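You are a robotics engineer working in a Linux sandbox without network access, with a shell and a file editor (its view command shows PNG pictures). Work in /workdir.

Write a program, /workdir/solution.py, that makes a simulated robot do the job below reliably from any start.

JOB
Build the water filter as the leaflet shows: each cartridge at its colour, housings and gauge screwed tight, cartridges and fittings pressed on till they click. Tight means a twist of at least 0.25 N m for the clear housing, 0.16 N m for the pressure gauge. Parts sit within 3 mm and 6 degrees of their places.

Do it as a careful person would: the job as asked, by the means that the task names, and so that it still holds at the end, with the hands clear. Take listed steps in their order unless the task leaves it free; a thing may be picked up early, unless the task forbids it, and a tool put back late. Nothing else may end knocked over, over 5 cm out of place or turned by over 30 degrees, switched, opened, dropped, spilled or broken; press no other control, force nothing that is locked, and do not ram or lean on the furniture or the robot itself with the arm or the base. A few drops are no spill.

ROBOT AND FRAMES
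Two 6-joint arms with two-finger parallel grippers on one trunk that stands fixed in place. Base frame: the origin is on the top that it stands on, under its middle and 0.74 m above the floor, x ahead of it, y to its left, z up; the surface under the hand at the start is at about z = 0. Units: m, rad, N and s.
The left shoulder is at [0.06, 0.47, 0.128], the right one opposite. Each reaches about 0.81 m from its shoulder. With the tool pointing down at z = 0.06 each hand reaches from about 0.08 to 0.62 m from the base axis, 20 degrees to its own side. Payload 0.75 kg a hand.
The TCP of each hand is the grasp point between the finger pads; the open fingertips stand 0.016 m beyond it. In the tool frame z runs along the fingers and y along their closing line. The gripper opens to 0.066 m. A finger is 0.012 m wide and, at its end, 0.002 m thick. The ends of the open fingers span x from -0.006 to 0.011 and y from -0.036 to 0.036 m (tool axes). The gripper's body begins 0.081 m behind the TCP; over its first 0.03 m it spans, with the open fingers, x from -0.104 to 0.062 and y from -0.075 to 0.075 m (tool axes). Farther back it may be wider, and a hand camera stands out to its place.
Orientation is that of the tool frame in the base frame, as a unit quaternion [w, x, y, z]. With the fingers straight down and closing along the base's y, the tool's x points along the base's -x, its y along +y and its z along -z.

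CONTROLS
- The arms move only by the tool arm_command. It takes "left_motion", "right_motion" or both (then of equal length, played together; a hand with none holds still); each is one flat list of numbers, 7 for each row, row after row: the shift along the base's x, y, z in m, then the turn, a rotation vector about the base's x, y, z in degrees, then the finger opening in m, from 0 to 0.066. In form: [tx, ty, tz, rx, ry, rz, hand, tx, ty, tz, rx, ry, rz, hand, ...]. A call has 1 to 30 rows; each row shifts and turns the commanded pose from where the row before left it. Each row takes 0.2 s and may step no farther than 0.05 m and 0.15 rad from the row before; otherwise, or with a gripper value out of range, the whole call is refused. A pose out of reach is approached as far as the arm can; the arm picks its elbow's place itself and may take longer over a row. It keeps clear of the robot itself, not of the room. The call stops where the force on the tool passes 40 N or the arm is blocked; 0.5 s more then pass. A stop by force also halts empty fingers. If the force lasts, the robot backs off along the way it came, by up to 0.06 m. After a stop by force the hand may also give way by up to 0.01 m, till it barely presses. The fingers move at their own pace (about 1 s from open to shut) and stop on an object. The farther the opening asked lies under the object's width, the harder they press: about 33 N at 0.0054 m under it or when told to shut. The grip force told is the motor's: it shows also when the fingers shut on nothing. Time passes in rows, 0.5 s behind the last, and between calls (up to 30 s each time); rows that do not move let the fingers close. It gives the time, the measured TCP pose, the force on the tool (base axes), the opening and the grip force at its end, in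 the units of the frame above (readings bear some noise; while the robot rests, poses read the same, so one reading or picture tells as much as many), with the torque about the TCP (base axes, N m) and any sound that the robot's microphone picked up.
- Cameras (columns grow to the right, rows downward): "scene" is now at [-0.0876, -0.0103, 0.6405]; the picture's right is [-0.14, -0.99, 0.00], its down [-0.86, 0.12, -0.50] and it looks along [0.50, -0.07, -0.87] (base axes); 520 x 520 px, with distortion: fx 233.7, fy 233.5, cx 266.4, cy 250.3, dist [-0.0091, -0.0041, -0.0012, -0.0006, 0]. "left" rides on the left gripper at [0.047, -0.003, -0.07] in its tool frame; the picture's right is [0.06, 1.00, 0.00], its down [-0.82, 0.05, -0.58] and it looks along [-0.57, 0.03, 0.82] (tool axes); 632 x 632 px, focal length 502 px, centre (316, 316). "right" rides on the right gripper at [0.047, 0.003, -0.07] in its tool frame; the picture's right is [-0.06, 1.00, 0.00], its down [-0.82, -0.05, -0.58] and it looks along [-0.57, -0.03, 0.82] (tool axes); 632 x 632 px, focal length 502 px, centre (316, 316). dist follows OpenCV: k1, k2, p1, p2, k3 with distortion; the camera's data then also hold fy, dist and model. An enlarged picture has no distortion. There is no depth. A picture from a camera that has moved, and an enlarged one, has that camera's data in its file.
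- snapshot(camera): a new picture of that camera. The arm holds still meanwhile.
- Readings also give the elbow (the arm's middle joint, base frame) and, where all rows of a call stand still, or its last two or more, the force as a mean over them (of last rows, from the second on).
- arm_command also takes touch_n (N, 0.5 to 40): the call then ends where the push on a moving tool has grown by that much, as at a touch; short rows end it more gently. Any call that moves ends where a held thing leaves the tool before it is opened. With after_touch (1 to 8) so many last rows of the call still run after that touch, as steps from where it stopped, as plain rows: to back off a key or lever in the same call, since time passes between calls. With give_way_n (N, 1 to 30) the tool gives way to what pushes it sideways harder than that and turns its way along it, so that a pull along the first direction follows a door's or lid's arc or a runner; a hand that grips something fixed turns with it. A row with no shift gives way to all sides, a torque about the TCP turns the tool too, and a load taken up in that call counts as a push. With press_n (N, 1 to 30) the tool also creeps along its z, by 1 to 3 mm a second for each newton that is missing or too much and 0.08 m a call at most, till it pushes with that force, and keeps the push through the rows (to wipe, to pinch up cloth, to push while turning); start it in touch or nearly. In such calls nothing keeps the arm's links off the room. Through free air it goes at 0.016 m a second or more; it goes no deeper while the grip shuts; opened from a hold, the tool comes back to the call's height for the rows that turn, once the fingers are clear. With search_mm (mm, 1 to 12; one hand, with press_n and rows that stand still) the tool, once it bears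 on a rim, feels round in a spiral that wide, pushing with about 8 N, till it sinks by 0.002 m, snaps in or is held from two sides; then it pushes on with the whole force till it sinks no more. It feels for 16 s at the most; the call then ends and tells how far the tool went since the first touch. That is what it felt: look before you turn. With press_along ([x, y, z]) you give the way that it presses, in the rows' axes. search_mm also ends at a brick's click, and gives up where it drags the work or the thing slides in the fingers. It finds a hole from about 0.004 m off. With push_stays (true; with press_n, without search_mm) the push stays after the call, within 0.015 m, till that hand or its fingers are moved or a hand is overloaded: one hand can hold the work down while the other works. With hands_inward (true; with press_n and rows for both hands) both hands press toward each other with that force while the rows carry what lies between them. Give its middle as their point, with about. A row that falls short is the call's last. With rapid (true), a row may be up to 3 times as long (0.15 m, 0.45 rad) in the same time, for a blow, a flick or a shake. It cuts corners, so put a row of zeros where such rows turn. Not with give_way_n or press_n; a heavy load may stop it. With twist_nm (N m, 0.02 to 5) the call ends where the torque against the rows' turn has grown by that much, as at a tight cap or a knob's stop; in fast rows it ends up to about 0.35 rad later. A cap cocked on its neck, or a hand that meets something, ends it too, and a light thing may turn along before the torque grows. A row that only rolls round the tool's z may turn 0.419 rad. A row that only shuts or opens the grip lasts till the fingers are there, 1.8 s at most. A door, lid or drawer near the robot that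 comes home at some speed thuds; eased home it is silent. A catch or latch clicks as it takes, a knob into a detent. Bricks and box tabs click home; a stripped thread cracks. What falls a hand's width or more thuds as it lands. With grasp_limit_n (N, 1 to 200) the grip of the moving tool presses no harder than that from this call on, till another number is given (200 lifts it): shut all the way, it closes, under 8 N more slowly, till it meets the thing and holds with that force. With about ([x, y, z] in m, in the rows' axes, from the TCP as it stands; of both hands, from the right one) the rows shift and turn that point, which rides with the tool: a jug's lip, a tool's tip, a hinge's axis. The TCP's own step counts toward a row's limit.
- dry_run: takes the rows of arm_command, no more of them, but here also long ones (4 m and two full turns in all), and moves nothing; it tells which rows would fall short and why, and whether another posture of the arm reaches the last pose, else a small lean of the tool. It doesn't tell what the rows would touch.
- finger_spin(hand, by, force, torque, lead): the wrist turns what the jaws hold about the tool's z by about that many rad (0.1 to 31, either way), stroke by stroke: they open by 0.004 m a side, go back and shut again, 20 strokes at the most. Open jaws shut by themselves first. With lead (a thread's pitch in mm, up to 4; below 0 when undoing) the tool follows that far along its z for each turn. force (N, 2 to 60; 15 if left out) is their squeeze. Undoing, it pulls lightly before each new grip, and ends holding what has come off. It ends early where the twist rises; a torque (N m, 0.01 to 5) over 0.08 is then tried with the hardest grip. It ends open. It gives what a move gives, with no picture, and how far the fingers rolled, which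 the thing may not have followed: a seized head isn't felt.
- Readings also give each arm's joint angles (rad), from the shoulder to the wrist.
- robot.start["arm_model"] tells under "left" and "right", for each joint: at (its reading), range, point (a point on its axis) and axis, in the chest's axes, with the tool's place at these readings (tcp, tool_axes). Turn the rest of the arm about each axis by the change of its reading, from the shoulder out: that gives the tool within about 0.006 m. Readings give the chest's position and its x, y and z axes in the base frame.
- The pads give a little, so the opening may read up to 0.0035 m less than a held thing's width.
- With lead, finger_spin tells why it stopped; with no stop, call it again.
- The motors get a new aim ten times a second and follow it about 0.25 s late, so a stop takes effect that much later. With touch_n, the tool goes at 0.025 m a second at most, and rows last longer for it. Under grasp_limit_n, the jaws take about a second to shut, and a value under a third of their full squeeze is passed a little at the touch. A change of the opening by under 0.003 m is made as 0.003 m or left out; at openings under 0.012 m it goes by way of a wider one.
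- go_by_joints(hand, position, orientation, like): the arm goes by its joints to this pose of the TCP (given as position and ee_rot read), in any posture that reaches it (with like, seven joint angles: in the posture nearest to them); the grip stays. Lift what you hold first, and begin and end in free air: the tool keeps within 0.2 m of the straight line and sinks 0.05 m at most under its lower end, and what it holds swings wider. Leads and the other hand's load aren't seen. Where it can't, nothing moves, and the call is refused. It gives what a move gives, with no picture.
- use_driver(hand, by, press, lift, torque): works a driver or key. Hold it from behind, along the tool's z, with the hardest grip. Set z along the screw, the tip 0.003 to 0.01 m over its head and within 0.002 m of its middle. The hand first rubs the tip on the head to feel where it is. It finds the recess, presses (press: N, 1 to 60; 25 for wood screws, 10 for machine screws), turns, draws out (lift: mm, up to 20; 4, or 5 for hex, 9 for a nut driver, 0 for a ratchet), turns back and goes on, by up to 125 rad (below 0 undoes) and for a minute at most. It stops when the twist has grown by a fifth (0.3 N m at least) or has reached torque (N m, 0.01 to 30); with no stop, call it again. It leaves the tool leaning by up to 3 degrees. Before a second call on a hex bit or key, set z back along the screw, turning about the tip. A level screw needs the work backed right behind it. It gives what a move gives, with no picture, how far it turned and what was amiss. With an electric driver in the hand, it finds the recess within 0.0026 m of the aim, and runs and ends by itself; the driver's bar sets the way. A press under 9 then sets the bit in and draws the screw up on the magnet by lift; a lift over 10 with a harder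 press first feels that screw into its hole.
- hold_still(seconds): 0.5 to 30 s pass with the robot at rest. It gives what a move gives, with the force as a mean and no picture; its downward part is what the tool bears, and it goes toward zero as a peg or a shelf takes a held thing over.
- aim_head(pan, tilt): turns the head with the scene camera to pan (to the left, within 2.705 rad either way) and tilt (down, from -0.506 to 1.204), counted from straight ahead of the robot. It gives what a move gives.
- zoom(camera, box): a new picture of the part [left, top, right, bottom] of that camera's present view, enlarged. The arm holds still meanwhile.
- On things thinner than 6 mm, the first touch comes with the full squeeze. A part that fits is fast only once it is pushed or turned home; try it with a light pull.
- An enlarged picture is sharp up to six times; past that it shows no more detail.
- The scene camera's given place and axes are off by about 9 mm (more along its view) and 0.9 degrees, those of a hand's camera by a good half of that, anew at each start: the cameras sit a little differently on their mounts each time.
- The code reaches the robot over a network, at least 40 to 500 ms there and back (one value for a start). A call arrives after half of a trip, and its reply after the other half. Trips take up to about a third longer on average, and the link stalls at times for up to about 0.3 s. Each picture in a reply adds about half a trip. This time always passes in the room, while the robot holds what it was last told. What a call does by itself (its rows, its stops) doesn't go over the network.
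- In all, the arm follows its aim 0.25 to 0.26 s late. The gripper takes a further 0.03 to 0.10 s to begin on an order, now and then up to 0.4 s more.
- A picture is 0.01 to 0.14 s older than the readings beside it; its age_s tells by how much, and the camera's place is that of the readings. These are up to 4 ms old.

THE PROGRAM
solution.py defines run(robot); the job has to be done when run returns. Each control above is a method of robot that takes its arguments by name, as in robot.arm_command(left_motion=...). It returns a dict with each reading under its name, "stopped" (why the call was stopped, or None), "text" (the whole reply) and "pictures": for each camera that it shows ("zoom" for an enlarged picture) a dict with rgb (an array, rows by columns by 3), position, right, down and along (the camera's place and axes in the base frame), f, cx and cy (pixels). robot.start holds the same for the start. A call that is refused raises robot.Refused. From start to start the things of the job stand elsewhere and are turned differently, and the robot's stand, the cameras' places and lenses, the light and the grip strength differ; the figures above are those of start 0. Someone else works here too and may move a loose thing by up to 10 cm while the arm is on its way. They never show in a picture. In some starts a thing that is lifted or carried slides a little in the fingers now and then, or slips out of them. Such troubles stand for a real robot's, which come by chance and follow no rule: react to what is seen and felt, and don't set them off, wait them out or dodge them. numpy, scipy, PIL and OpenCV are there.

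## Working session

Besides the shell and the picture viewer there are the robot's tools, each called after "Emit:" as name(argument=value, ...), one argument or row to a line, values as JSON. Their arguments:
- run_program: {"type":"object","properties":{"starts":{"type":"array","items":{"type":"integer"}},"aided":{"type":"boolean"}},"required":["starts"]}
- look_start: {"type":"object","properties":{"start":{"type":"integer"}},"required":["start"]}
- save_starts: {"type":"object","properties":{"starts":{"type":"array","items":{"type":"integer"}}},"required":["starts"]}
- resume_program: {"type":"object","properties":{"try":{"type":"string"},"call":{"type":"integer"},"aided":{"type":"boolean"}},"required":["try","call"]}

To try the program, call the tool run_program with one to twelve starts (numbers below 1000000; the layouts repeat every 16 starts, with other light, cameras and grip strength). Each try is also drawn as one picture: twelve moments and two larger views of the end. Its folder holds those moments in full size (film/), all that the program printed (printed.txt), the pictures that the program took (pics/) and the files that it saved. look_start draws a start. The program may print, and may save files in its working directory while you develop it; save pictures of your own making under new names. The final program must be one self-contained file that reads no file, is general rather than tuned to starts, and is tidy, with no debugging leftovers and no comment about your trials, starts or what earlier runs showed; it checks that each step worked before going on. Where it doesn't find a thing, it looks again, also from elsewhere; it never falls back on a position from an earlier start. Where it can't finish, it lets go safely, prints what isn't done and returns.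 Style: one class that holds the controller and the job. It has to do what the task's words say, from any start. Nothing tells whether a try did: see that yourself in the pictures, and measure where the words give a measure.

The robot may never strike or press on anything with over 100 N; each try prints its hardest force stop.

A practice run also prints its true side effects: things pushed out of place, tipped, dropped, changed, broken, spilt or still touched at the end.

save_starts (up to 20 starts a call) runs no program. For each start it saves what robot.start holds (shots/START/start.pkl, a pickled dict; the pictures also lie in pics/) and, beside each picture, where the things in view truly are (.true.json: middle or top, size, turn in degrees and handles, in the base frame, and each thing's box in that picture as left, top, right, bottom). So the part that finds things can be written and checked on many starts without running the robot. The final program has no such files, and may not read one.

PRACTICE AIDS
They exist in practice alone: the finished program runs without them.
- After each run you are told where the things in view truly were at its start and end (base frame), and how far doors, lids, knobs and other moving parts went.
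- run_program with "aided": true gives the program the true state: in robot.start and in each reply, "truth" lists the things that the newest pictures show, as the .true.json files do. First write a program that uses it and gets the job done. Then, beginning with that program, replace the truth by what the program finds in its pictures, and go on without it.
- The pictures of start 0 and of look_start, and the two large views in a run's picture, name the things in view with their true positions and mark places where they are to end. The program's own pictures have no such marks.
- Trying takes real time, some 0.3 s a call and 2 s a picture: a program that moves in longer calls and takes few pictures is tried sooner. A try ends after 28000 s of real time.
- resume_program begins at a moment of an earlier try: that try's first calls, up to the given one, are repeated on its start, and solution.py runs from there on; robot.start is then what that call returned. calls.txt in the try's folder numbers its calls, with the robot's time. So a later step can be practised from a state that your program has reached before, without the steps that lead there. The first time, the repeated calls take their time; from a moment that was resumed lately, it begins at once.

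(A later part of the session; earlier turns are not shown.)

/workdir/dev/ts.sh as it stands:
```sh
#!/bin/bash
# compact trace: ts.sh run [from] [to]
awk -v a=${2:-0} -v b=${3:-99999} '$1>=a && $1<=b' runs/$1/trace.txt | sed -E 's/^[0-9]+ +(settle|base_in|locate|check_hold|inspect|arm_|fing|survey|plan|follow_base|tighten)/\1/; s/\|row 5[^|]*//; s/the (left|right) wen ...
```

Emit:
run_program(
  starts=[219,221,222,223,224,225,230,236,1002,1003,1012,1015],
  aided=false,
)

```text
start 219: the program ran to its end; ended at 1777 s after 868 calls; force stops 0; side effects: none; picture: runs/047_start219/film.png
truly, at the start (base frame, m): red seal ring middle [0.527, 0.011, 0.015], turned -91.0 degrees; red seal ring middle [0.525, -0.061, 0.015], turned -91.0 degrees; red seal ring middle [0.524, -0.133, 0.015], turned -91.0 degrees; white cartridge middle [0.289, 0.22, 0.044], turned -16.0 degrees; clear housing middle [0.209, -0.325, 0.064], turned -99.0 degrees; black cartridge middle [0.139, 0.141, 0.044], turned -6.0 degrees; clear housing middle [0.414, -0.325, 0.064], turned -124.0 degrees; green cartridge middle [0.429, 0.205, 0.044], turned -104.0 degrees; clear housing middle [0.525, -0.223, 0.064], turned -164.0 degrees; inlet elbow middle [0.37, 0.363, 0.018], turned -85.0 degrees; blue knob middle [0.309, -0.444, 0.014], turned 18.0 degrees; swan neck spout middle [0.166, -0.061, 0.07], turned -138.0 degrees; yellow month wheel middle [0.158, 0.356, 0.007], turned 166.0 degrees; pressure gauge middle [0.374, 0.275, 0.017], turned -60.0 degrees; foot flange middle [0.355, -0.63, 0.006], turned -90.0 degrees; valve cartridge middle [0.355, -0.72, 0.03], turned -90.0 degrees
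truly, at the end (base frame, m): red seal ring middle [0.384, -0.132, 0.036], turned -79.0 degrees; red seal ring middle [0.384, -0.05, 0.036], turned -57.0 degrees; red seal ring middle [0.384, 0.032, 0.036], turned -66.0 degrees; white cartridge middle [0.384, 0.032, 0.097], turned -94.0 degrees; clear housing middle [0.384, 0.032, 0.103], turned 170.0 degrees; black cartridge middle [0.384, -0.05, 0.097], turned -36.0 degrees; clear housing middle [0.384, -0.132, 0.103], turned 65.0 degrees; green cartridge middle [0.384, -0.132, 0.097], turned -173.0 degrees; clear housing middle [0.384, -0.05, 0.103], turned 27.0 degrees; inlet elbow middle [0.399, 0.116, 0.051], turned -90.0 degrees; blue knob middle [0.326, -0.202, 0.047], turned 50.0 degrees; swan neck spout middle [0.399, -0.233, 0.104], turned -90.0 degrees; yellow month wheel middle [0.318, -0.05, 0.04], turned 5.0 degrees; pressure gauge middle [0.326, 0.102, 0.05], turned -90.0 degrees; foot gasket middle [0.265, -0.61, 0.014], turned -90.0 degrees; slip ring middle [0.265, -0.68, 0.016], turned -90.0 degrees
The filter is built.
cpu 295 467 MB

start 221: the program ran to its end; ended at 1734 s after 858 calls; force stops 1, the hardest at 42 N; side effects: none; picture: runs/047_start221/film.png
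truly, at the start (base frame, m): red seal ring middle [0.534, -0.023, 0.015], turned -91.0 degrees; red seal ring middle [0.533, -0.095, 0.015], turned -91.0 degrees; red seal ring middle [0.533, -0.167, 0.015], turned -91.0 degrees; white cartridge middle [0.408, 0.244, 0.044], turned 131.0 degrees; clear housing middle [0.053, -0.312, 0.064], turned 51.0 degrees; black cartridge middle [0.199, 0.177, 0.044], turned -84.0 degrees; clear housing middle [0.313, -0.368, 0.064], turned 96.0 degrees; green cartridge middle [0.481, 0.064, 0.044], turned -64.0 degrees; clear housing middle [0.442, -0.326, 0.064], turned 118.0 degrees; inlet elbow middle [0.157, 0.1, 0.018], turned 145.0 degrees; swan neck spout middle [0.193, -0.317, 0.07], turned -158.0 degrees; yellow month wheel middle [0.21, 0.317, 0.007], turned -14.0 degrees; pressure gauge middle [0.475, 0.343, 0.017], turned -119.0 degrees; filter base middle [0.365, -0.05, 0.035], turned -90.0 degrees; leaflet middle [0.629, 0.27, 0.133], turned -90.0 degrees; ring rest middle [0.533, -0.095, 0.006], turned -91.0 degrees
truly, at the end (base frame, m): red seal ring middle [0.383, -0.132, 0.036], turned -63.0 degrees; red seal ring middle [0.383, -0.051, 0.036], turned -52.0 degrees; red seal ring middle [0.384, 0.032, 0.036], turned -49.0 degrees; white cartridge middle [0.384, 0.031, 0.097], turned 60.0 degrees; clear housing middle [0.383, -0.133, 0.103], turned 141.0 degrees; black cartridge middle [0.384, -0.051, 0.097], turned 79.0 degrees; clear housing middle [0.384, 0.031, 0.103], turned -61.0 degrees; green cartridge middle [0.383, -0.133, 0.097], turned -146.0 degrees; clear housing middle [0.384, -0.051, 0.103], turned -37.0 degrees; inlet elbow middle [0.4, 0.115, 0.051], turned -89.0 degrees; blue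 knob middle [0.324, -0.202, 0.047], turned 68.0 degrees; swan neck spout middle [0.397, -0.235, 0.104], turned -92.0 degrees; yellow month wheel middle [0.318, -0.05, 0.04], turned -18.0 degrees; pressure gauge middle [0.327, 0.102, 0.05], turned -166.0 degrees; foot gasket middle [0.265, -0.61, 0.014], turned -90.0 degrees; slip ring middle [0.265, -0.68, 0.016], turned -90.0 degrees
The filter is built.
cpu 295 463 MB

start 222: the program ran to its end; ended at 1811 s after 776 calls; force stops 0; side effects: none; picture: runs/047_start222/film.png
truly, at the start (base frame, m): red seal ring middle [0.444, 0.057, 0.015], turned -91.0 degrees; red seal ring middle [0.443, -0.015, 0.015], turned -91.0 degrees; red seal ring middle [0.441, -0.087, 0.015], turned -91.0 degrees; white cartridge middle [0.318, 0.282, 0.044], turned -96.0 degrees; clear housing middle [0.167, -0.204, 0.064], turned -90.0 degrees; black cartridge middle [0.244, 0.251, 0.044], turned -84.0 degrees; clear housing middle [0.347, -0.286, 0.064], turned -145.0 degrees; green cartridge middle [0.432, 0.179, 0.044], turned 41.0 degrees; clear housing middle [0.543, -0.156, 0.064], turned 155.0 degrees; inlet elbow middle [0.128, 0.298, 0.018], turned 92.0 degrees; blue knob middle [0.529, -0.302, 0.014], turned -111.0 degrees; swan neck spout middle [0.429, -0.417, 0.07], turned -33.0 degrees; yellow month wheel middle [0.257, 0.396, 0.007], turned -46.0 degrees; pressure gauge middle [0.404, 0.336, 0.017], turned 57.0 degrees; foot flange middle [0.305, -0.58, 0.006], turned -90.0 degrees; scrap tray middle [0.405, -0.64, 0.011], turned -90.0 degrees
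truly, at the end (base frame, m): red seal ring middle [0.34, 0.081, 0.036], turned -114.0 degrees; red seal ring middle [0.337, -0.083, 0.036], turned -30.0 degrees; red seal ring middle [0.338, -0.001, 0.036], turned -86.0 degrees; white cartridge middle [0.34, 0.081, 0.098], turned -127.0 degrees; clear housing middle [0.338, -0.001, 0.103], turned 73.0 degrees; black cartridge middle [0.338, -0.001, 0.097], turned -165.0 degrees; clear housing middle [0.336, -0.083, 0.103], turned 39.0 degrees; green cartridge middle [0.336, -0.083, 0.097], turned 21.0 degrees; clear housing middle [0.34, 0.081, 0.103], turned 11.0 degrees; inlet elbow middle [0.356, 0.165, 0.051], turned -91.0 degrees; blue knob middle [0.277, -0.152, 0.047], turned -103.0 degrees; swan neck spout middle [0.349, -0.185, 0.104], turned -91.0 degrees; yellow month wheel middle [0.272, 0.001, 0.04], turned -75.0 degrees; pressure gauge middle [0.283, 0.152, 0.05], turned 21.0 degrees; foot gasket middle [0.215, -0.56, 0.014], turned -90.0 degrees; foot flange middle [0.305, -0.58, 0.006], turned -90.0 degrees
wheel: the wheel is not where it was
The filter is built.
cpu 264 460 MB

start 223: the program ran to its end; ended at 2106 s after 930 calls; force stops 0; side effects: none; picture: runs/047_start223/film.png
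truly, at the start (base frame, m): red seal ring middle [0.482, 0.093, 0.015], turned -91.0 degrees; red seal ring middle [0.481, 0.021, 0.015], turned -91.0 degrees; red seal ring middle [0.479, -0.051, 0.015], turned -91.0 degrees; white cartridge middle [0.408, 0.28, 0.044], turned 84.0 degrees; clear housing middle [0.25, -0.254, 0.064], turned 26.0 degrees; black cartridge middle [0.244, 0.232, 0.044], turned 153.0 degrees; clear housing middle [0.413, -0.287, 0.064], turned 34.0 degrees; green cartridge middle [0.475, 0.229, 0.044], turned 59.0 degrees; clear housing middle [0.55, -0.2, 0.064], turned -35.0 degrees; inlet elbow middle [0.138, 0.329, 0.018], turned 121.0 degrees; blue knob middle [0.057, -0.213, 0.014], turned -71.0 degrees; swan neck spout middle [0.39, -0.44, 0.07], turned 120.0 degrees; yellow month wheel middle [0.13, 0.048, 0.007], turned -39.0 degrees; pressure gauge middle [0.343, 0.418, 0.017], turned 158.0 degrees; filter base middle [0.365, 0.0, 0.035], turned -90.0 degrees; ring rest middle [0.481, 0.021, 0.006], turned -91.0 degrees
truly, at the end (base frame, m): red seal ring middle [0.384, 0.0, 0.036], turned -90.0 degrees; red seal ring middle [0.384, 0.083, 0.036], turned -123.0 degrees; red seal ring middle [0.384, -0.081, 0.036], turned -31.0 degrees; white cartridge middle [0.384, 0.083, 0.097], turned 72.0 degrees; clear housing middle [0.384, 0.083, 0.103], turned -111.0 degrees; black cartridge middle [0.384, 0.001, 0.097], turned 149.0 degrees; clear housing middle [0.384, -0.081, 0.103], turned -139.0 degrees; green cartridge middle [0.384, -0.081, 0.097], turned -22.0 degrees; clear housing middle [0.384, 0.001, 0.103], turned 169.0 degrees; inlet elbow middle [0.399, 0.167, 0.051], turned -90.0 degrees; blue knob middle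 [0.326, -0.151, 0.047], turned -110.0 degrees; swan neck spout middle [0.398, -0.183, 0.104], turned -93.0 degrees; yellow month wheel middle [0.318, 0.001, 0.04], turned -93.0 degrees; pressure gauge middle [0.326, 0.153, 0.05], turned 110.0 degrees; foot gasket middle [0.265, -0.56, 0.014], turned -90.0 degrees; slip ring middle [0.265, -0.63, 0.016], turned -90.0 degrees
gauge: the left arm stopped: stopped in row 6 (left hand): the held thing left the tool; the commanded pose is now the measured one
spout: the right arm stopped: stopped in row 6 (right hand): the held thing left the tool; the commanded pose is now the measured one
The filter is built.
cpu 542 462 MB

start 224: the program ran to its end; ended at 1909 s after 959 calls; force stops 1, the hardest at 40 N; side effects: none; picture: runs/047_start224/film.png
truly, at the start (base frame, m): red seal ring middle [0.487, 0.001, 0.015], turned -79.0 degrees; red seal ring middle [0.501, -0.07, 0.015], turned -79.0 degrees; red seal ring middle [0.514, -0.141, 0.015], turned -79.0 degrees; white cartridge middle [0.298, 0.215, 0.044], turned 166.0 degrees; clear housing middle [0.238, -0.279, 0.064], turned -127.0 degrees; black cartridge middle [0.246, 0.097, 0.044], turned -93.0 degrees; clear housing middle [0.384, -0.32, 0.064], turned -69.0 degrees; green cartridge middle [0.456, 0.182, 0.044], turned 101.0 degrees; clear housing middle [0.516, -0.246, 0.064], turned 97.0 degrees; inlet elbow middle [0.174, 0.29, 0.018], turned 120.0 degrees; blue knob middle [0.492, -0.335, 0.014], turned -11.0 degrees; swan neck spout middle [0.294, -0.445, 0.07], turned 174.0 degrees; yellow month wheel middle [0.174, 0.22, 0.007], turned -121.0 degrees; pressure gauge middle [0.354, 0.334, 0.017], turned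 -21.0 degrees; filter base middle [0.365, -0.05, 0.035], turned -90.0 degrees; ring rest middle [0.501, -0.07, 0.006], turned -79.0 degrees
truly, at the end (base frame, m): red seal ring middle [0.387, -0.131, 0.036], turned -64.0 degrees; red seal ring middle [0.386, 0.034, 0.036], turned -53.0 degrees; red seal ring middle [0.386, -0.049, 0.036], turned -65.0 degrees; white cartridge middle [0.386, 0.033, 0.097], turned 151.0 degrees; clear housing middle [0.386, 0.033, 0.103], turned 86.0 degrees; black cartridge middle [0.387, -0.049, 0.098], turned -94.0 degrees; clear housing middle [0.387, -0.049, 0.103], turned 8.0 degrees; green cartridge middle [0.387, -0.131, 0.097], turned 34.0 degrees; clear housing middle [0.387, -0.131, 0.103], turned -172.0 degrees; inlet elbow middle [0.401, 0.117, 0.051], turned -91.0 degrees; blue knob middle [0.33, -0.201, 0.047], turned 94.0 degrees; swan neck spout middle [0.403, -0.233, 0.104], turned -90.0 degrees; yellow month wheel middle [0.321, -0.049, 0.04], turned -99.0 degrees; pressure gauge middle [0.328, 0.103, 0.05], turned -42.0 degrees; foot gasket middle [0.265, -0.61, 0.014], turned -90.0 degrees; slip ring middle [0.265, -0.68, 0.016], turned -90.0 degrees
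elbow: the left arm stopped: stopped in row 7 (left hand): the held thing left the tool; the commanded pose is now the measured one
elbow: the left arm stopped: stopped in row 6 (left hand): the held thing left the tool; the commanded pose is now the measured one
elbow: the left arm stopped: stopped in row 1 (left hand): the held thing left the tool; the commanded pose is now the measured one
elbow: the left arm stopped: stopped in row 7 (left hand): the held thing left the tool; the commanded pose is now the measured one
The filter is built.
cpu 325 463 MB

start 225: the program ran to its end; ended at 3691 s after 1640 calls; force stops 0; side effects: none; picture: runs/047_start225/film.png
truly, at the start (base frame, m): red seal ring middle [0.475, 0.054, 0.015], turned -75.0 degrees; red seal ring middle [0.494, -0.015, 0.015], turned -75.0 degrees; red seal ring middle [0.513, -0.085, 0.015], turned -75.0 degrees; white cartridge middle [0.212, 0.302, 0.044], turned 68.0 degrees; clear housing middle [0.225, -0.388, 0.064], turned -47.0 degrees; black cartridge middle [0.164, 0.109, 0.044], turned -165.0 degrees; clear housing middle [0.237, -0.268, 0.064], turned -133.0 degrees; green cartridge middle [0.385, 0.249, 0.044], turned 101.0 degrees; clear housing middle [0.454, -0.22, 0.064], turned 11.0 degrees; inlet elbow middle [0.085, 0.193, 0.018], turned 46.0 degrees; blue knob middle [0.126, -0.218, 0.014], turned 171.0 degrees; swan neck spout middle [0.452, -0.369, 0.07], turned 27.0 degrees; yellow month wheel middle [0.325, 0.267, 0.007], turned 88.0 degrees; pressure gauge middle [0.367, 0.37, 0.017], turned 90.0 degrees; scrap tray middle [0.405, -0.64, 0.011], turned -90.0 degrees; valve cartridge middle [0.305, -0.67, 0.03], turned -90.0 degrees
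truly, at the end (base frame, m): red seal ring middle [0.334, 0.0, 0.036], turned -11.0 degrees; red seal ring middle [0.334, -0.082, 0.036], turned -58.0 degrees; red seal ring middle [0.335, 0.082, 0.036], turned -63.0 degrees; white cartridge middle [0.335, 0.083, 0.097], turned 54.0 degrees; clear housing middle [0.335, -0.081, 0.103], turned 48.0 degrees; black cartridge middle [0.335, 0.001, 0.097], turned -142.0 degrees; clear housing middle [0.335, 0.001, 0.103], turned 49.0 degrees; green cartridge middle [0.335, -0.081, 0.097], turned 45.0 degrees; clear housing middle [0.335, 0.083, 0.103], turned -110.0 degrees; inlet elbow middle [0.35, 0.166, 0.051], turned -90.0 degrees; blue knob middle [0.277, -0.151, 0.047], turned 155.0 degrees; swan neck spout middle [0.353, -0.183, 0.104], turned -83.0 degrees; yellow month wheel middle [0.269, 0.001, 0.04], turned 87.0 degrees; pressure gauge middle [0.276, 0.153, 0.05], turned 51.0 degrees; foot gasket middle [0.215, -0.56, 0.014], turned -90.0 degrees; slip ring middle [0.215, -0.63, 0.016], turned -90.0 degrees
ring: the ring is not in the fingers
housing: the right arm stopped: stopped in row 6 (right hand): the held thing left the tool; the commanded pose is now the measured one
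housing: no loose housing is in sight
housing: the housing is not where it was
housing: no loose housing is in sight
housing: the housing is not where it was
housing: no loose housing is in sight
housing: the housing is not where it was
The filter is built.
cpu 824 474 MB

start 230: the program ran to its end; ended at 7036 s after 2482 calls; force stops 0; side effects: none; picture: runs/047_start230/film.png
truly, at the start (base frame, m): red seal ring middle [0.431, 0.017, 0.015], turned -105.0 degrees; red seal ring middle [0.412, -0.053, 0.015], turned -105.0 degrees; red seal ring middle [0.394, -0.123, 0.015], turned -105.0 degrees; white cartridge middle [0.299, 0.266, 0.044], turned -119.0 degrees; clear housing middle [0.039, -0.102, 0.064], turned -45.0 degrees; black cartridge middle [0.089, 0.335, 0.044], turned 94.0 degrees; clear housing middle [0.176, -0.282, 0.064], turned -113.0 degrees; green cartridge middle [0.393, 0.15, 0.044], turned -103.0 degrees; clear housing middle [0.371, -0.254, 0.064], turned 32.0 degrees; inlet elbow middle [0.087, 0.207, 0.018], turned 96.0 degrees; blue knob middle [0.212, -0.464, 0.014], turned -13.0 degrees; swan neck spout middle [0.485, -0.295, 0.07], turned -150.0 degrees; yellow month wheel middle [0.185, 0.424, 0.007], turned -115.0 degrees; pressure gauge middle [0.314, 0.341, 0.017], turned -64.0 degrees; scrap tray middle [0.355, -0.64, 0.011], turned -90.0 degrees; foot flange middle [0.255, -0.58, 0.006], turned -90.0 degrees
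truly, at the end (base frame, m): red seal ring middle [0.281, 0.084, 0.036], turned -47.0 degrees; red seal ring middle [0.283, -0.079, 0.036], turned -100.0 degrees; red seal ring middle [0.283, 0.003, 0.036], turned -90.0 degrees; white cartridge middle [0.282, 0.084, 0.098], turned -138.0 degrees; clear housing middle [0.282, 0.084, 0.103], turned 151.0 degrees; black cartridge middle [0.283, 0.002, 0.097], turned 20.0 degrees; clear housing middle [0.283, 0.002, 0.103], turned 50.0 degrees; green cartridge middle [0.284, -0.08, 0.097], turned -120.0 degrees; clear housing middle [0.607, -0.023, 0.028], turned 15.0 degrees; inlet elbow middle [0.296, 0.168, 0.051], turned -89.0 degrees; blue knob middle [0.227, -0.15, 0.047], turned 45.0 degrees; swan neck spout middle [0.485, -0.295, 0.07], turned -150.0 degrees; yellow month wheel middle [0.217, 0.002, 0.04], turned -126.0 degrees; pressure gauge middle [0.223, 0.154, 0.05], turned -58.0 degrees; foot gasket middle [0.165, -0.56, 0.014], turned -90.0 degrees; foot flange middle [0.255, -0.58, 0.006], turned -90.0 degrees
elbow: the elbow is not where it was
housing: the right arm stopped: stopped in row 5 (right hand): the held thing left the tool; the commanded pose is now the measured one
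housing: no loose housing is in sight
housing: no loose housing is in sight
housing: no loose housing is in sight
housing: no loose housing is in sight
housing: no loose housing is in sight
housing: no loose housing is in sight
housing: no loose housing is in sight
housing: no loose housing is in sight
housing: no loose housing is in sight
housing: no loose housing is in sight
housing: no loose housing is in sight
housing: no loose housing is in sight
housing: no loose housing is in sight
housing: no loose housing is in sight
housing: no loose housing is in sight
housing: no loose housing is in sight
housing: no loose housing is in sight
housing: no loose housing is in sight
housing: no loose housing is in sight
Not done: housing, spout
cpu 1569 358 MB

start 236: the program ran to its end; ended at 2271 s after 1112 calls; force stops 1, the hardest at 42 N; side effects: none; picture: runs/047_start236/film.png
truly, at the start (base frame, m): red seal ring middle [0.526, -0.011, 0.015], turned -93.0 degrees; red seal ring middle [0.523, -0.083, 0.015], turned -93.0 degrees; red seal ring middle [0.519, -0.155, 0.015], turned -93.0 degrees; white cartridge middle [0.357, 0.257, 0.044], turned -96.0 degrees; clear housing middle [0.229, -0.266, 0.064], turned 130.0 degrees; black cartridge middle [0.15, 0.136, 0.044], turned 47.0 degrees; clear housing middle [0.342, -0.303, 0.064], turned -97.0 degrees; green cartridge middle [0.391, 0.194, 0.044], turned -81.0 degrees; clear housing middle [0.553, -0.323, 0.064], turned 13.0 degrees; inlet elbow middle [0.151, 0.305, 0.018], turned -141.0 degrees; blue knob middle [0.318, -0.422, 0.014], turned -120.0 degrees; swan neck spout middle [0.32, -0.509, 0.07], turned -67.0 degrees; yellow month wheel middle [0.363, 0.311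, 0.007], turned 11.0 degrees; pressure gauge middle [0.355, 0.397, 0.017], turned 89.0 degrees; filter base middle [0.365, -0.05, 0.035], turned -90.0 degrees; ring rest middle [0.523, -0.083, 0.006], turned -93.0 degrees
truly, at the end (base frame, m): red seal ring middle [0.383, -0.131, 0.036], turned 137.0 degrees; red seal ring middle [0.383, -0.048, 0.036], turned -57.0 degrees; red seal ring middle [0.382, 0.034, 0.036], turned -49.0 degrees; white cartridge middle [0.383, 0.033, 0.098], turned 176.0 degrees; clear housing middle [0.383, 0.033, 0.103], turned 24.0 degrees; black cartridge middle [0.383, -0.049, 0.097], turned 30.0 degrees; clear housing middle [0.383, -0.131, 0.103], turned 95.0 degrees; green cartridge middle [0.383, -0.131, 0.097], turned -149.0 degrees; clear housing middle [0.383, -0.049, 0.103], turned -134.0 degrees; inlet elbow middle [0.398, 0.117, 0.051], turned -89.0 degrees; blue knob middle [0.326, -0.201, 0.047], turned 165.0 degrees; swan neck spout middle [0.397, -0.232, 0.104], turned -94.0 degrees; yellow month wheel middle [0.317, -0.049, 0.04], turned 24.0 degrees; pressure gauge middle [0.325, 0.103, 0.05], turned 47.0 degrees; foot gasket middle [0.265, -0.61, 0.014], turned -90.0 degrees; slip ring middle [0.265, -0.68, 0.016], turned -90.0 degrees
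wheel: the left arm stopped: stopped in row 14 (left hand): the force on the tool passed its limit at 42 N (the readings are from after the stop); the commanded pose is now the measured one
wheel: the wheel is not where it was
wheel: the wheel lies the other way round
The filter is built.
cpu 362 461 MB

start 1002: the program ran to its end; ended at 1895 s after 836 calls; force stops 0; side effects: none; picture: runs/047_start1002/film.png
truly, at the start (base frame, m): red seal ring middle [0.449, 0.039, 0.015], turned -91.0 degrees; red seal ring middle [0.448, -0.033, 0.015], turned -91.0 degrees; red seal ring middle [0.447, -0.105, 0.015], turned -91.0 degrees; white cartridge middle [0.214, 0.275, 0.044], turned 139.0 degrees; clear housing middle [0.176, -0.162, 0.064], turned 84.0 degrees; black cartridge middle [0.077, 0.156, 0.044], turned 178.0 degrees; clear housing middle [0.246, -0.26, 0.064], turned -87.0 degrees; green cartridge middle [0.404, 0.271, 0.044], turned -146.0 degrees; clear housing middle [0.535, -0.191, 0.064], turned 59.0 degrees; inlet elbow middle [0.427, 0.19, 0.018], turned -95.0 degrees; blue knob middle [0.366, -0.295, 0.014], turned -75.0 degrees; swan neck spout middle [0.259, -0.398, 0.07], turned 123.0 degrees; yellow month wheel middle [0.142, 0.113, 0.007], turned 175.0 degrees; pressure gauge middle [0.379, 0.474, 0.017], turned 121.0 degrees; filter base middle [0.315, 0.0, 0.035], turned -90.0 degrees; ring rest middle [0.448, -0.033, 0.006], turned -91.0 degrees
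truly, at the end (base frame, m): red seal ring middle [0.334, 0.083, 0.036], turned -63.0 degrees; red seal ring middle [0.334, -0.081, 0.036], turned -148.0 degrees; red seal ring middle [0.334, 0.0, 0.036], turned -65.0 degrees; white cartridge middle [0.334, 0.082, 0.098], turned 128.0 degrees; clear housing middle [0.335, -0.082, 0.103], turned -114.0 degrees; black cartridge middle [0.334, 0.0, 0.097], turned -149.0 degrees; clear housing middle [0.334, 0.082, 0.103], turned 127.0 degrees; green cartridge middle [0.334, -0.082, 0.097], turned -177.0 degrees; clear housing middle [0.334, 0.0, 0.103], turned -95.0 degrees; inlet elbow middle [0.349, 0.166, 0.051], turned -89.0 degrees; blue knob middle [0.277, -0.152, 0.047], turned -40.0 degrees; swan neck spout middle [0.352, -0.183, 0.104], turned -86.0 degrees; yellow month wheel middle [0.268, 0.0, 0.04], turned 134.0 degrees; pressure gauge middle [0.276, 0.152, 0.05], turned 61.0 degrees; foot gasket middle [0.215, -0.56, 0.014], turned -90.0 degrees; foot flange middle [0.305, -0.58, 0.006], turned -90.0 degrees
The filter is built.
cpu 302 468 MB

start 1003: the program ran to its end; ended at 2015 s after 893 calls; force stops 0; side effects: none; picture: runs/047_start1003/film.png
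truly, at the start (base frame, m): red seal ring middle [0.527, 0.011, 0.015], turned -91.0 degrees; red seal ring middle [0.525, -0.061, 0.015], turned -91.0 degrees; red seal ring middle [0.524, -0.133, 0.015], turned -91.0 degrees; white cartridge middle [0.289, 0.22, 0.044], turned -16.0 degrees; clear housing middle [0.209, -0.325, 0.064], turned -99.0 degrees; black cartridge middle [0.14, 0.141, 0.044], turned -6.0 degrees; clear housing middle [0.414, -0.325, 0.064], turned -124.0 degrees; green cartridge middle [0.429, 0.205, 0.044], turned -105.0 degrees; clear housing middle [0.524, -0.224, 0.064], turned -164.0 degrees; inlet elbow middle [0.37, 0.363, 0.018], turned -85.0 degrees; blue knob middle [0.309, -0.444, 0.014], turned 18.0 degrees; swan neck spout middle [0.166, -0.061, 0.07], turned -138.0 degrees; yellow month wheel middle [0.158, 0.356, 0.007], turned 166.0 degrees; pressure gauge middle [0.374, 0.274, 0.017], turned -60.0 degrees; filter base middle [0.365, -0.05, 0.035], turned -90.0 degrees; ring rest middle [0.525, -0.061, 0.006], turned -91.0 degrees
truly, at the end (base frame, m): red seal ring middle [0.385, -0.142, 0.036], turned -77.0 degrees; red seal ring middle [0.385, -0.06, 0.036], turned -52.0 degrees; red seal ring middle [0.386, 0.022, 0.036], turned -66.0 degrees; white cartridge middle [0.388, 0.021, 0.104], turned -82.0 degrees; clear housing middle [0.386, 0.023, 0.103], turned 60.0 degrees; black cartridge middle [0.386, -0.059, 0.097], turned -37.0 degrees; clear housing middle [0.385, -0.141, 0.103], turned 65.0 degrees; green cartridge middle [0.385, -0.141, 0.097], turned -178.0 degrees; clear housing middle [0.385, -0.059, 0.103], turned 42.0 degrees; inlet elbow middle [0.402, 0.106, 0.051], turned -90.0 degrees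; blue knob middle [0.326, -0.211, 0.047], turned 64.0 degrees; swan neck spout middle [0.399, -0.243, 0.104], turned -91.0 degrees; yellow month wheel middle [0.319, -0.059, 0.04], turned 3.0 degrees; pressure gauge middle [0.329, 0.093, 0.05], turned -91.0 degrees; foot gasket middle [0.265, -0.61, 0.014], turned -90.0 degrees; slip ring middle [0.265, -0.68, 0.016], turned -90.0 degrees
ring: the fingers did not get round the ring
housing: the fingers did not get round the housing
The filter is built.
cpu 289 455 MB

start 1012: the program ran to its end; ended at 1957 s after 824 calls; force stops 0; side effects: none; picture: runs/047_start1012/film.png
truly, at the start (base frame, m): red seal ring middle [0.54, -0.013, 0.015], turned -93.0 degrees; red seal ring middle [0.536, -0.085, 0.015], turned -93.0 degrees; red seal ring middle [0.531, -0.157, 0.015], turned -93.0 degrees; white cartridge middle [0.332, 0.273, 0.044], turned -148.0 degrees; clear housing middle [0.207, -0.241, 0.064], turned -25.0 degrees; black cartridge middle [0.256, 0.207, 0.044], turned -44.0 degrees; clear housing middle [0.26, -0.343, 0.064], turned -61.0 degrees; green cartridge middle [0.445, 0.196, 0.044], turned 124.0 degrees; clear housing middle [0.498, -0.248, 0.064], turned -87.0 degrees; inlet elbow middle [0.207, 0.397, 0.018], turned -48.0 degrees; blue knob middle [0.425, -0.465, 0.014], turned -32.0 degrees; swan neck spout middle [0.393, -0.311, 0.07], turned 117.0 degrees; yellow month wheel middle [0.185, 0.296, 0.007], turned -155.0 degrees; pressure gauge middle [0.48, 0.384, 0.017], turned -107.0 degrees; foot flange middle [0.355, -0.63, 0.006], turned -90.0 degrees; valve cartridge middle [0.355, -0.72, 0.03], turned -90.0 degrees
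truly, at the end (base frame, m): red seal ring middle [0.383, -0.134, 0.036], turned -70.0 degrees; red seal ring middle [0.383, -0.052, 0.036], turned -57.0 degrees; red seal ring middle [0.384, 0.031, 0.036], turned -51.0 degrees; white cartridge middle [0.384, 0.031, 0.097], turned 166.0 degrees; clear housing middle [0.384, -0.051, 0.103], turned 140.0 degrees; black cartridge middle [0.384, -0.051, 0.097], turned -90.0 degrees; clear housing middle [0.384, 0.031, 0.103], turned 124.0 degrees; green cartridge middle [0.383, -0.133, 0.097], turned 57.0 degrees; clear housing middle [0.383, -0.133, 0.103], turned 108.0 degrees; inlet elbow middle [0.4, 0.114, 0.051], turned -90.0 degrees; blue knob middle [0.324, -0.203, 0.047], turned -14.0 degrees; swan neck spout middle [0.397, -0.235, 0.104], turned -90.0 degrees; yellow month wheel middle [0.318, -0.051, 0.04], turned -142.0 degrees; pressure gauge middle [0.327, 0.101, 0.05], turned -156.0 degrees; foot gasket middle [0.265, -0.61, 0.014], turned -90.0 degrees; slip ring middle [0.265, -0.68, 0.016], turned -90.0 degrees
knob: the knob is not where it was
The filter is built.
cpu 303 461 MB

start 1015: the program ran to its end; ended at 1728 s after 877 calls; force stops 0; side effects: none; picture: runs/047_start1015/film.png
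truly, at the start (base frame, m): red seal ring middle [0.482, 0.043, 0.015], turned -90.0 degrees; red seal ring middle [0.482, -0.029, 0.015], turned -90.0 degrees; red seal ring middle [0.482, -0.101, 0.015], turned -90.0 degrees; white cartridge middle [0.386, 0.256, 0.044], turned 96.0 degrees; clear housing middle [0.067, -0.17, 0.064], turned -167.0 degrees; black cartridge middle [0.194, 0.232, 0.044], turned 80.0 degrees; clear housing middle [0.282, -0.254, 0.064], turned -178.0 degrees; green cartridge middle [0.447, 0.228, 0.044], turned -76.0 degrees; clear housing middle [0.571, -0.27, 0.064], turned 163.0 degrees; inlet elbow middle [0.196, -0.064, 0.018], turned -77.0 degrees; blue knob middle [0.276, -0.377, 0.014], turned -57.0 degrees; swan neck spout middle [0.18, -0.258, 0.07], turned 66.0 degrees; yellow month wheel middle [0.31, 0.304, 0.007], turned 106.0 degrees; pressure gauge middle [0.452, 0.368, 0.017], turned -48.0 degrees; filter base middle [0.365, 0.0, 0.035], turned -90.0 degrees; ring rest middle [0.482, -0.029, 0.006], turned -90.0 degrees
truly, at the end (base frame, m): red seal ring middle [0.384, 0.085, 0.036], turned -119.0 degrees; red seal ring middle [0.384, -0.078, 0.036], turned -57.0 degrees; red seal ring middle [0.385, 0.003, 0.036], turned -121.0 degrees; white cartridge middle [0.384, 0.085, 0.097], turned 82.0 degrees; clear housing middle [0.384, 0.003, 0.103], turned -23.0 degrees; black cartridge middle [0.384, 0.003, 0.098], turned 87.0 degrees; clear housing middle [0.384, 0.085, 0.103], turned -125.0 degrees; green cartridge middle [0.384, -0.079, 0.097], turned -177.0 degrees; clear housing middle [0.384, -0.079, 0.103], turned -3.0 degrees; inlet elbow middle [0.4, 0.169, 0.051], turned -91.0 degrees; blue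 knob middle [0.326, -0.149, 0.047], turned -42.0 degrees; swan neck spout middle [0.4, -0.181, 0.104], turned -90.0 degrees; yellow month wheel middle [0.318, 0.003, 0.04], turned 114.0 degrees; pressure gauge middle [0.326, 0.155, 0.05], turned -82.0 degrees; foot gasket middle [0.265, -0.56, 0.014], turned -90.0 degrees; slip ring middle [0.265, -0.63, 0.016], turned -90.0 degrees
The filter is built.
cpu 289 463 MB
```

```bash
cd /workdir; echo 1003; dev/ts.sh 047_start1003 | grep -E "== (white|housing|ring)"; echo 225;  dev/ts.sh 047_start225 | grep -E "== (spout)"; echo 236; dev/ts.sh 047_start236 | grep -E "== (spout)"; echo 1002; dev/ts.sh 047_start1002 | grep -E "== (spout)"
```

```text
1003
269 == ring t621 F[-0.2 0.3 0.0] q0.80 plan right ring at [ 0.535 -0.12 ] tilt8 c3.5 loc at[523.3 -133.9 16.3] L0 q0.86 s[0.5 0.7 0.6] hold at[384.6 33.5 103.2] L3 w0.0059 q0.94 B[-0.2 0.5 0.3] q0.91 s[-0.3 -0.1 -1.8] s[-0.3 -0.1 0.7] B[-0.3 0.2 0.6] q0.86 inspect rel[-0.0 -0.5 -0.2] at[384.6 31.8 36.1] L0 q0.86 
304 == ring t685 F[-0.3 0.2 0.0] q0.81 plan right ring at [ 0.537 -0.048] tilt8 c4.1 loc at[524.9 -61.7 16.0] L0 q0.85 s[-1.2 -1.7 -5.8] 319 SETBACK the fingers did not get round the ring 
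319 == ring t719 F[-0.3 0.2 0.0] q0.81 plan right ring at [ 0.532 -0.05 ] tilt8 c3.6 loc at[525.0 -61.5 16.1] L0 q0.87 s[-1.0 0.4 -1.1] hold at[385.4 -47.6 98.8] L1 w0.0056 q0.84 B[-0.2 0.8 -0.1] q0.90 s[0.3 0.3 0.6] s[0.6 -1.0 -0.3] B[-0.7 0.2 -0.5] q0.82 inspect rel[0.4 -0.3 14.4] at[386.0 -51.0 50.4] L22 q0.82 
352 == ring t780 F[-0.3 0.2 0.0] q0.80 s[-1.4 -0.3 1.1] s[-0.3 2.2 11.1] B[-0.4 0.3 0.5] q0.88 inspect rel[-0.3 -0.4 10.6] at[384.9 -49.7 46.8] L11 q0.88 
363 == ring t806 F[-0.3 0.2 0.0] q0.80 s[1.3 -0.1 0.5] s[-1.2 -0.4 1.4] B[-0.7 -0.0 0.3] q0.85 inspect rel[-0.4 -0.3 0.2] at[384.3 -50.1 36.5] L0 q0.85 
378 == ring t838 F[-0.3 0.2 0.0] q0.82 plan right ring at [0.538 0.023] tilt24 c5.6 loc at[526.5 10.4 16.3] L0 q0.82 s[0.9 -0.2 -0.5] hold at[389.8 -129.6 107.5] L1 w0.0056 q0.75 B[-0.6 0.6 0.1] q0.86 s[-0.4 -0.6 -1.1] s[0.8 0.6 1.3] B[-0.6 0.6 -0.4] q0.85 inspect rel[0.3 0.6 14.1] at[385.6 -130.1 50.1] L22 q0.85 
409 == ring t896 F[-0.3 0.2 0.0] q0.81 s[-0.2 0.1 -0.2] s[1.2 -0.3 -0.8] B[-0.3 0.3 0.2] q0.74 inspect rel[0.4 -0.1 0.1] at[385.2 -131.9 36.4] L0 q0.74 
423 == white cartridge t926 F[-0.3 0.2 0.0] q0.82 plan left white cartridge at [0.298 0.233] tilt0 c0.1 loc at[288.4 220.3 44.9] L0 q0.73 s[-0.2 0.5 -0.7] hold at[383.5 32.4 113.8] L1 w0.0344 q0.26 B[0.2 -0.1 -0.0] q0.75 s[-0.1 0.0 0.3] hold at[384.9 32.1 108.0] L0 w0.0344 q0.19 snap B[0.5 -0.3 -0.4] q0.74 inspect rel[0.4 -0.1 1.5] at[385.0 32.0 98.5] L0 q0.52 
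575 == housing t1247 F[-0.2 0.1 0.0] q0.82 plan right housing at [ 0.215 -0.312] tilt0 c4.0 relay[0.18 0.04] L0>0 t0 loc at[208.5 -325.0 64.6] L0 q0.60 s[-1.0 -1.0 1.2] hold at[173.9 30.9 73.4] L1 w0.0538 q0.65 s[0.9 3.6 1.8] 
597 == housing t1306 F[-0.2 0.1 0.0] q0.82 plan left housing at [0.181 0.045] tilt16 c1.0 loc at[172.9 30.6 64.0] L0 q0.56 s[-0.2 0.1 0.1] hold at[382.3 35.2 203.8] L2 w0.0535 q0.55 B[-0.4 0.3 0.5] q0.77 s[0.5 0.8 -2.8] s[-1.7 -0.4 8.7] s[-0.1 1.2 0.5] B[-1.8 2.5 -0.0] q0.82 inspect rel[4.6 -2.8 14.1] at[389.4 29.4 117.1] L0 q0.52 
640 == housing t1397 F[-1.5 2.2 0.0] q0.81 loc at[387.2 32.2 117.5] L0 q0.60 s[-0.1 0.7 -5.2] 655 SETBACK the fingers did not get round the housing 
655 == housing t1433 F[-1.5 2.2 0.0] q0.82 loc at[387.1 32.1 117.6] L0 q0.61 s[-0.4 -1.2 0.6] went[-0.0007, -0.0012, -0.005]|it sank and bears again, or is held from two sides the torque grew by the amount asked B[1.4 -7.9 0.2] q0.76 inspect rel[-0.1 -0.3 7.5] at[382.4 34.1 110.5] L0 q0.57 
675 == housing t1472 F[1.8 -8.3 0.0] q0.80 loc at[386.5 24.0 111.2] L0 q0.59 s[-1.1 0.1 -1.1] the torque grew by the amount asked tighten True 0.58 B[1.6 -8.2 0.2] q0.84 inspect rel[0.0 -0.2 0.1] at[386.8 23.5 103.1] L0 q0.64 
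712 == housing t1576 F[1.8 -8.4 0.0] q0.82 plan right housing at [ 0.53 -0.21] tilt8 c0.8 loc at[524.2 -223.9 64.9] L0 q0.66 s[-0.7 0.4 0.0] hold at[387.8 -57.3 212.1] L0 w0.0515 q0.58 B[1.3 -8.5 0.5] q0.92 s[-0.6 0.6 0.1] s[0.3 -0.9 2.4] s[-0.2 0.7 1.8] B[0.7 -7.5 0.1] q0.66 inspect rel[0.2 -0.8 8.4] at[387.0 -59.2 111.4] L0 q0.55 
743 == housing t1643 F[1.6 -8.7 0.0] q0.81 loc at[386.3 -58.7 111.7] L0 q0.54 s[0.6 0.6 0.5] the torque grew by the amount asked tighten True 0.53 B[1.0 -8.0 0.3] q0.73 inspect rel[0.2 -0.2 1.0] at[386.7 -59.1 104.0] L0 q0.53 
786 == housing t1753 F[1.4 -8.8 0.0] q0.79 plan right housing at [ 0.42 -0.313] tilt0 c0.0 loc at[412.8 -325.2 64.3] L0 q0.65 s[-0.6 -0.0 -0.4] hold at[385.2 -140.6 208.7] L2 w0.0535 q0.54 B[0.6 -8.6 0.3] q0.90 s[-0.3 0.7 -1.1] s[0.1 -0.2 2.4] s[-0.5 -0.6 -1.3] B[0.2 -9.2 0.9] q0.74 inspect rel[-0.1 -0.2 8.1] at[386.2 -140.9 111.1] L0 q0.55 
817 == housing t1813 F[0.5 -9.5 0.0] q0.78 loc at[384.6 -141.3 111.8] L0 q0.58 s[-0.8 -0.6 -0.3] the torque grew by the amount asked tighten True 0.58 B[-0.0 -9.1 0.7] q0.77 inspect rel[0.1 0.3 0.0] at[385.0 -141.4 103.0] L0 q0.56 
225
1488 == spout t3360 F[-0.5 0.3 0.0] q0.73 plan right spout at [ 0.447 -0.366] tilt0 c1.4 loc at[452.9 -369.9 69.9] L0 q0.73 s[0.4 -0.2 1.2] hold at[349.9 -180.6 134.0] L1 w0.0079 q0.45 B[1.1 1.1 0.5] q0.57 s[0.0 1.5 -0.2] hold at[353.3 -178.0 117.4] L1 w0.0079 q0.58 went[-0.0008, -0.0008, -0.0013] hold at[352.8 -178.3 117.6] L1 w0.0079 q0.54 hold at[350.2 -180.4 134.2] L0 w0.0079 q0.46 B[1.0 1.2 0.7] q0.59 s[0.9 0.1 -0.7] hold at[354.2 -179.2 117.9] L1 w0.0079 q0.57 went[-0.0049, 0.0088, -0.0016] hold at[348.8 -170.8 118.0] L2 w0.0079 q0.45 hold at[348.3 -182.2 131.2] L1 w0.0079 q0.43 B[1.1 1.3 0.6] q0.57 s[0.4 -0.6 0.3] hold at[351.3 -183.0 111.4] L1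 w0.0079 q0.56 snap B[1.5 1.1 0.9] q0.58 inspect rel[-0.0 -0.2 -1.2] at[351.7 -183.0 101.9] L0 yaw5.4 q0.62 
1556 == spout t3504 F[-0.5 0.4 0.0] q0.73 loc at[353.0 -182.5 102.6] L0 q0.66 s[-0.2 -0.8 -0.7] B[1.3 1.0 0.7] q0.56 inspect rel[0.2 -0.5 -0.8] at[351.5 -183.2 102.3] L0 yaw5.4 q0.68 
1578 == spout t3550 F[-0.5 0.4 0.0] q0.73 loc at[353.1 -182.6 102.5] L0 q0.65 s[0.6 0.0 0.6] B[1.0 1.1 0.7] q0.56 inspect rel[0.1 -0.4 -0.4] at[351.7 -183.1 102.7] L0 yaw5.6 q0.68 
1598 == spout t3593 F[-0.5 0.4 0.0] q0.73 loc at[353.4 -182.5 103.1] L0 q0.65 s[1.2 -0.8 -0.9] B[1.2 1.1 0.7] q0.58 inspect rel[0.1 -0.4 -0.5] at[351.7 -183.1 102.6] L0 yaw5.5 q0.69 
1618 == spout t3636 F[-0.5 0.4 0.0] q0.73 loc at[353.5 -182.6 102.8] L0 q0.63 s[0.1 -0.3 -0.8] B[1.3 1.0 0.6] q0.51 inspect rel[0.1 -0.6 -0.1] at[351.4 -183.1 103.0] L0 yaw5.2 q0.69 
236
1076 == spout t2197 F[-2.2 0.9 0.0] q0.72 plan right spout at [ 0.302 -0.467] tilt0 c1.5 loc at[319.8 -507.4 70.2] L0 q0.55 s[-1.1 0.3 0.3] hold at[395.9 -230.4 125.5] L0 w0.0079 q0.35 B[-1.6 2.2 0.2] q0.58 s[-0.1 -0.7 -0.6] hold at[400.4 -229.3 116.7] L1 w0.0079 q0.48 went[-0.0009, -0.0018, -0.0127]|it sank and bears again, or is held from two sides hold at[398.6 -231.0 105.2] L1 w0.0079 q0.49 snap B[-1.5 2.1 0.4] q0.61 inspect rel[0.1 -0.2 -0.1] at[396.6 -232.6 103.0] L0 yaw-3.3 q0.56 
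1002
751 == spout t1663 F[-0.6 -0.0 0.0] q0.75 plan right spout at [ 0.269 -0.42 ] tilt0 c1.7 loc at[258.9 -398.8 69.3] L0 q0.72 s[1.4 -0.1 -0.8] hold at[352.5 -182.1 134.7] L0 w0.0077 q0.40 B[-0.9 0.4 0.8] q0.59 s[0.6 0.6 0.3] hold at[352.6 -178.6 117.2] L1 w0.0077 q0.45 went[0.0033, -0.0084, -0.0009] hold at[354.7 -184.4 115.8] L1 w0.0081 q0.41 hold at[350.6 -180.4 136.3] L1 w0.0077 q0.38 B[-0.9 0.6 0.9] q0.57 s[0.6 0.1 1.0] hold at[350.8 -182.5 116.6] L1 w0.0081 q0.48 went[0.0048, -0.0096, -0.0018] hold at[354.9 -189.4 114.5] L2 w0.0081 q0.33 hold at[349.9 -184.1 133.4] L0 w0.0081 q0.28 B[-0.5 0.6 1.1] q0.56 s[-0.4 0.1 -0.0] hold at[349.4 -181.9 116.6] L0 w0.0077 q0.38 went[0.0032, 0.001, -0.0124]|it sank and bears again, or is held from two sides hold at[352.8 -184.7 106.5] L2 w0.0077 q0.43 snap B[-0.6 0.7 1.0] q0.55 inspect rel[0.2 0.0 -0.2] at[351.8 -183.5 102.9] L0 yaw3.6 q0.62 
815 == spout t1831 F[-0.6 -0.1 0.0] q0.75 loc at[352.2 -182.8 103.8] L0 q0.59 s[-0.6 -0.7 0.7] B[-0.5 0.7 0.9] q0.55 inspect rel[0.2 0.1 -0.9] at[351.9 -183.6 102.2] L0 yaw3.3 q0.62 
```

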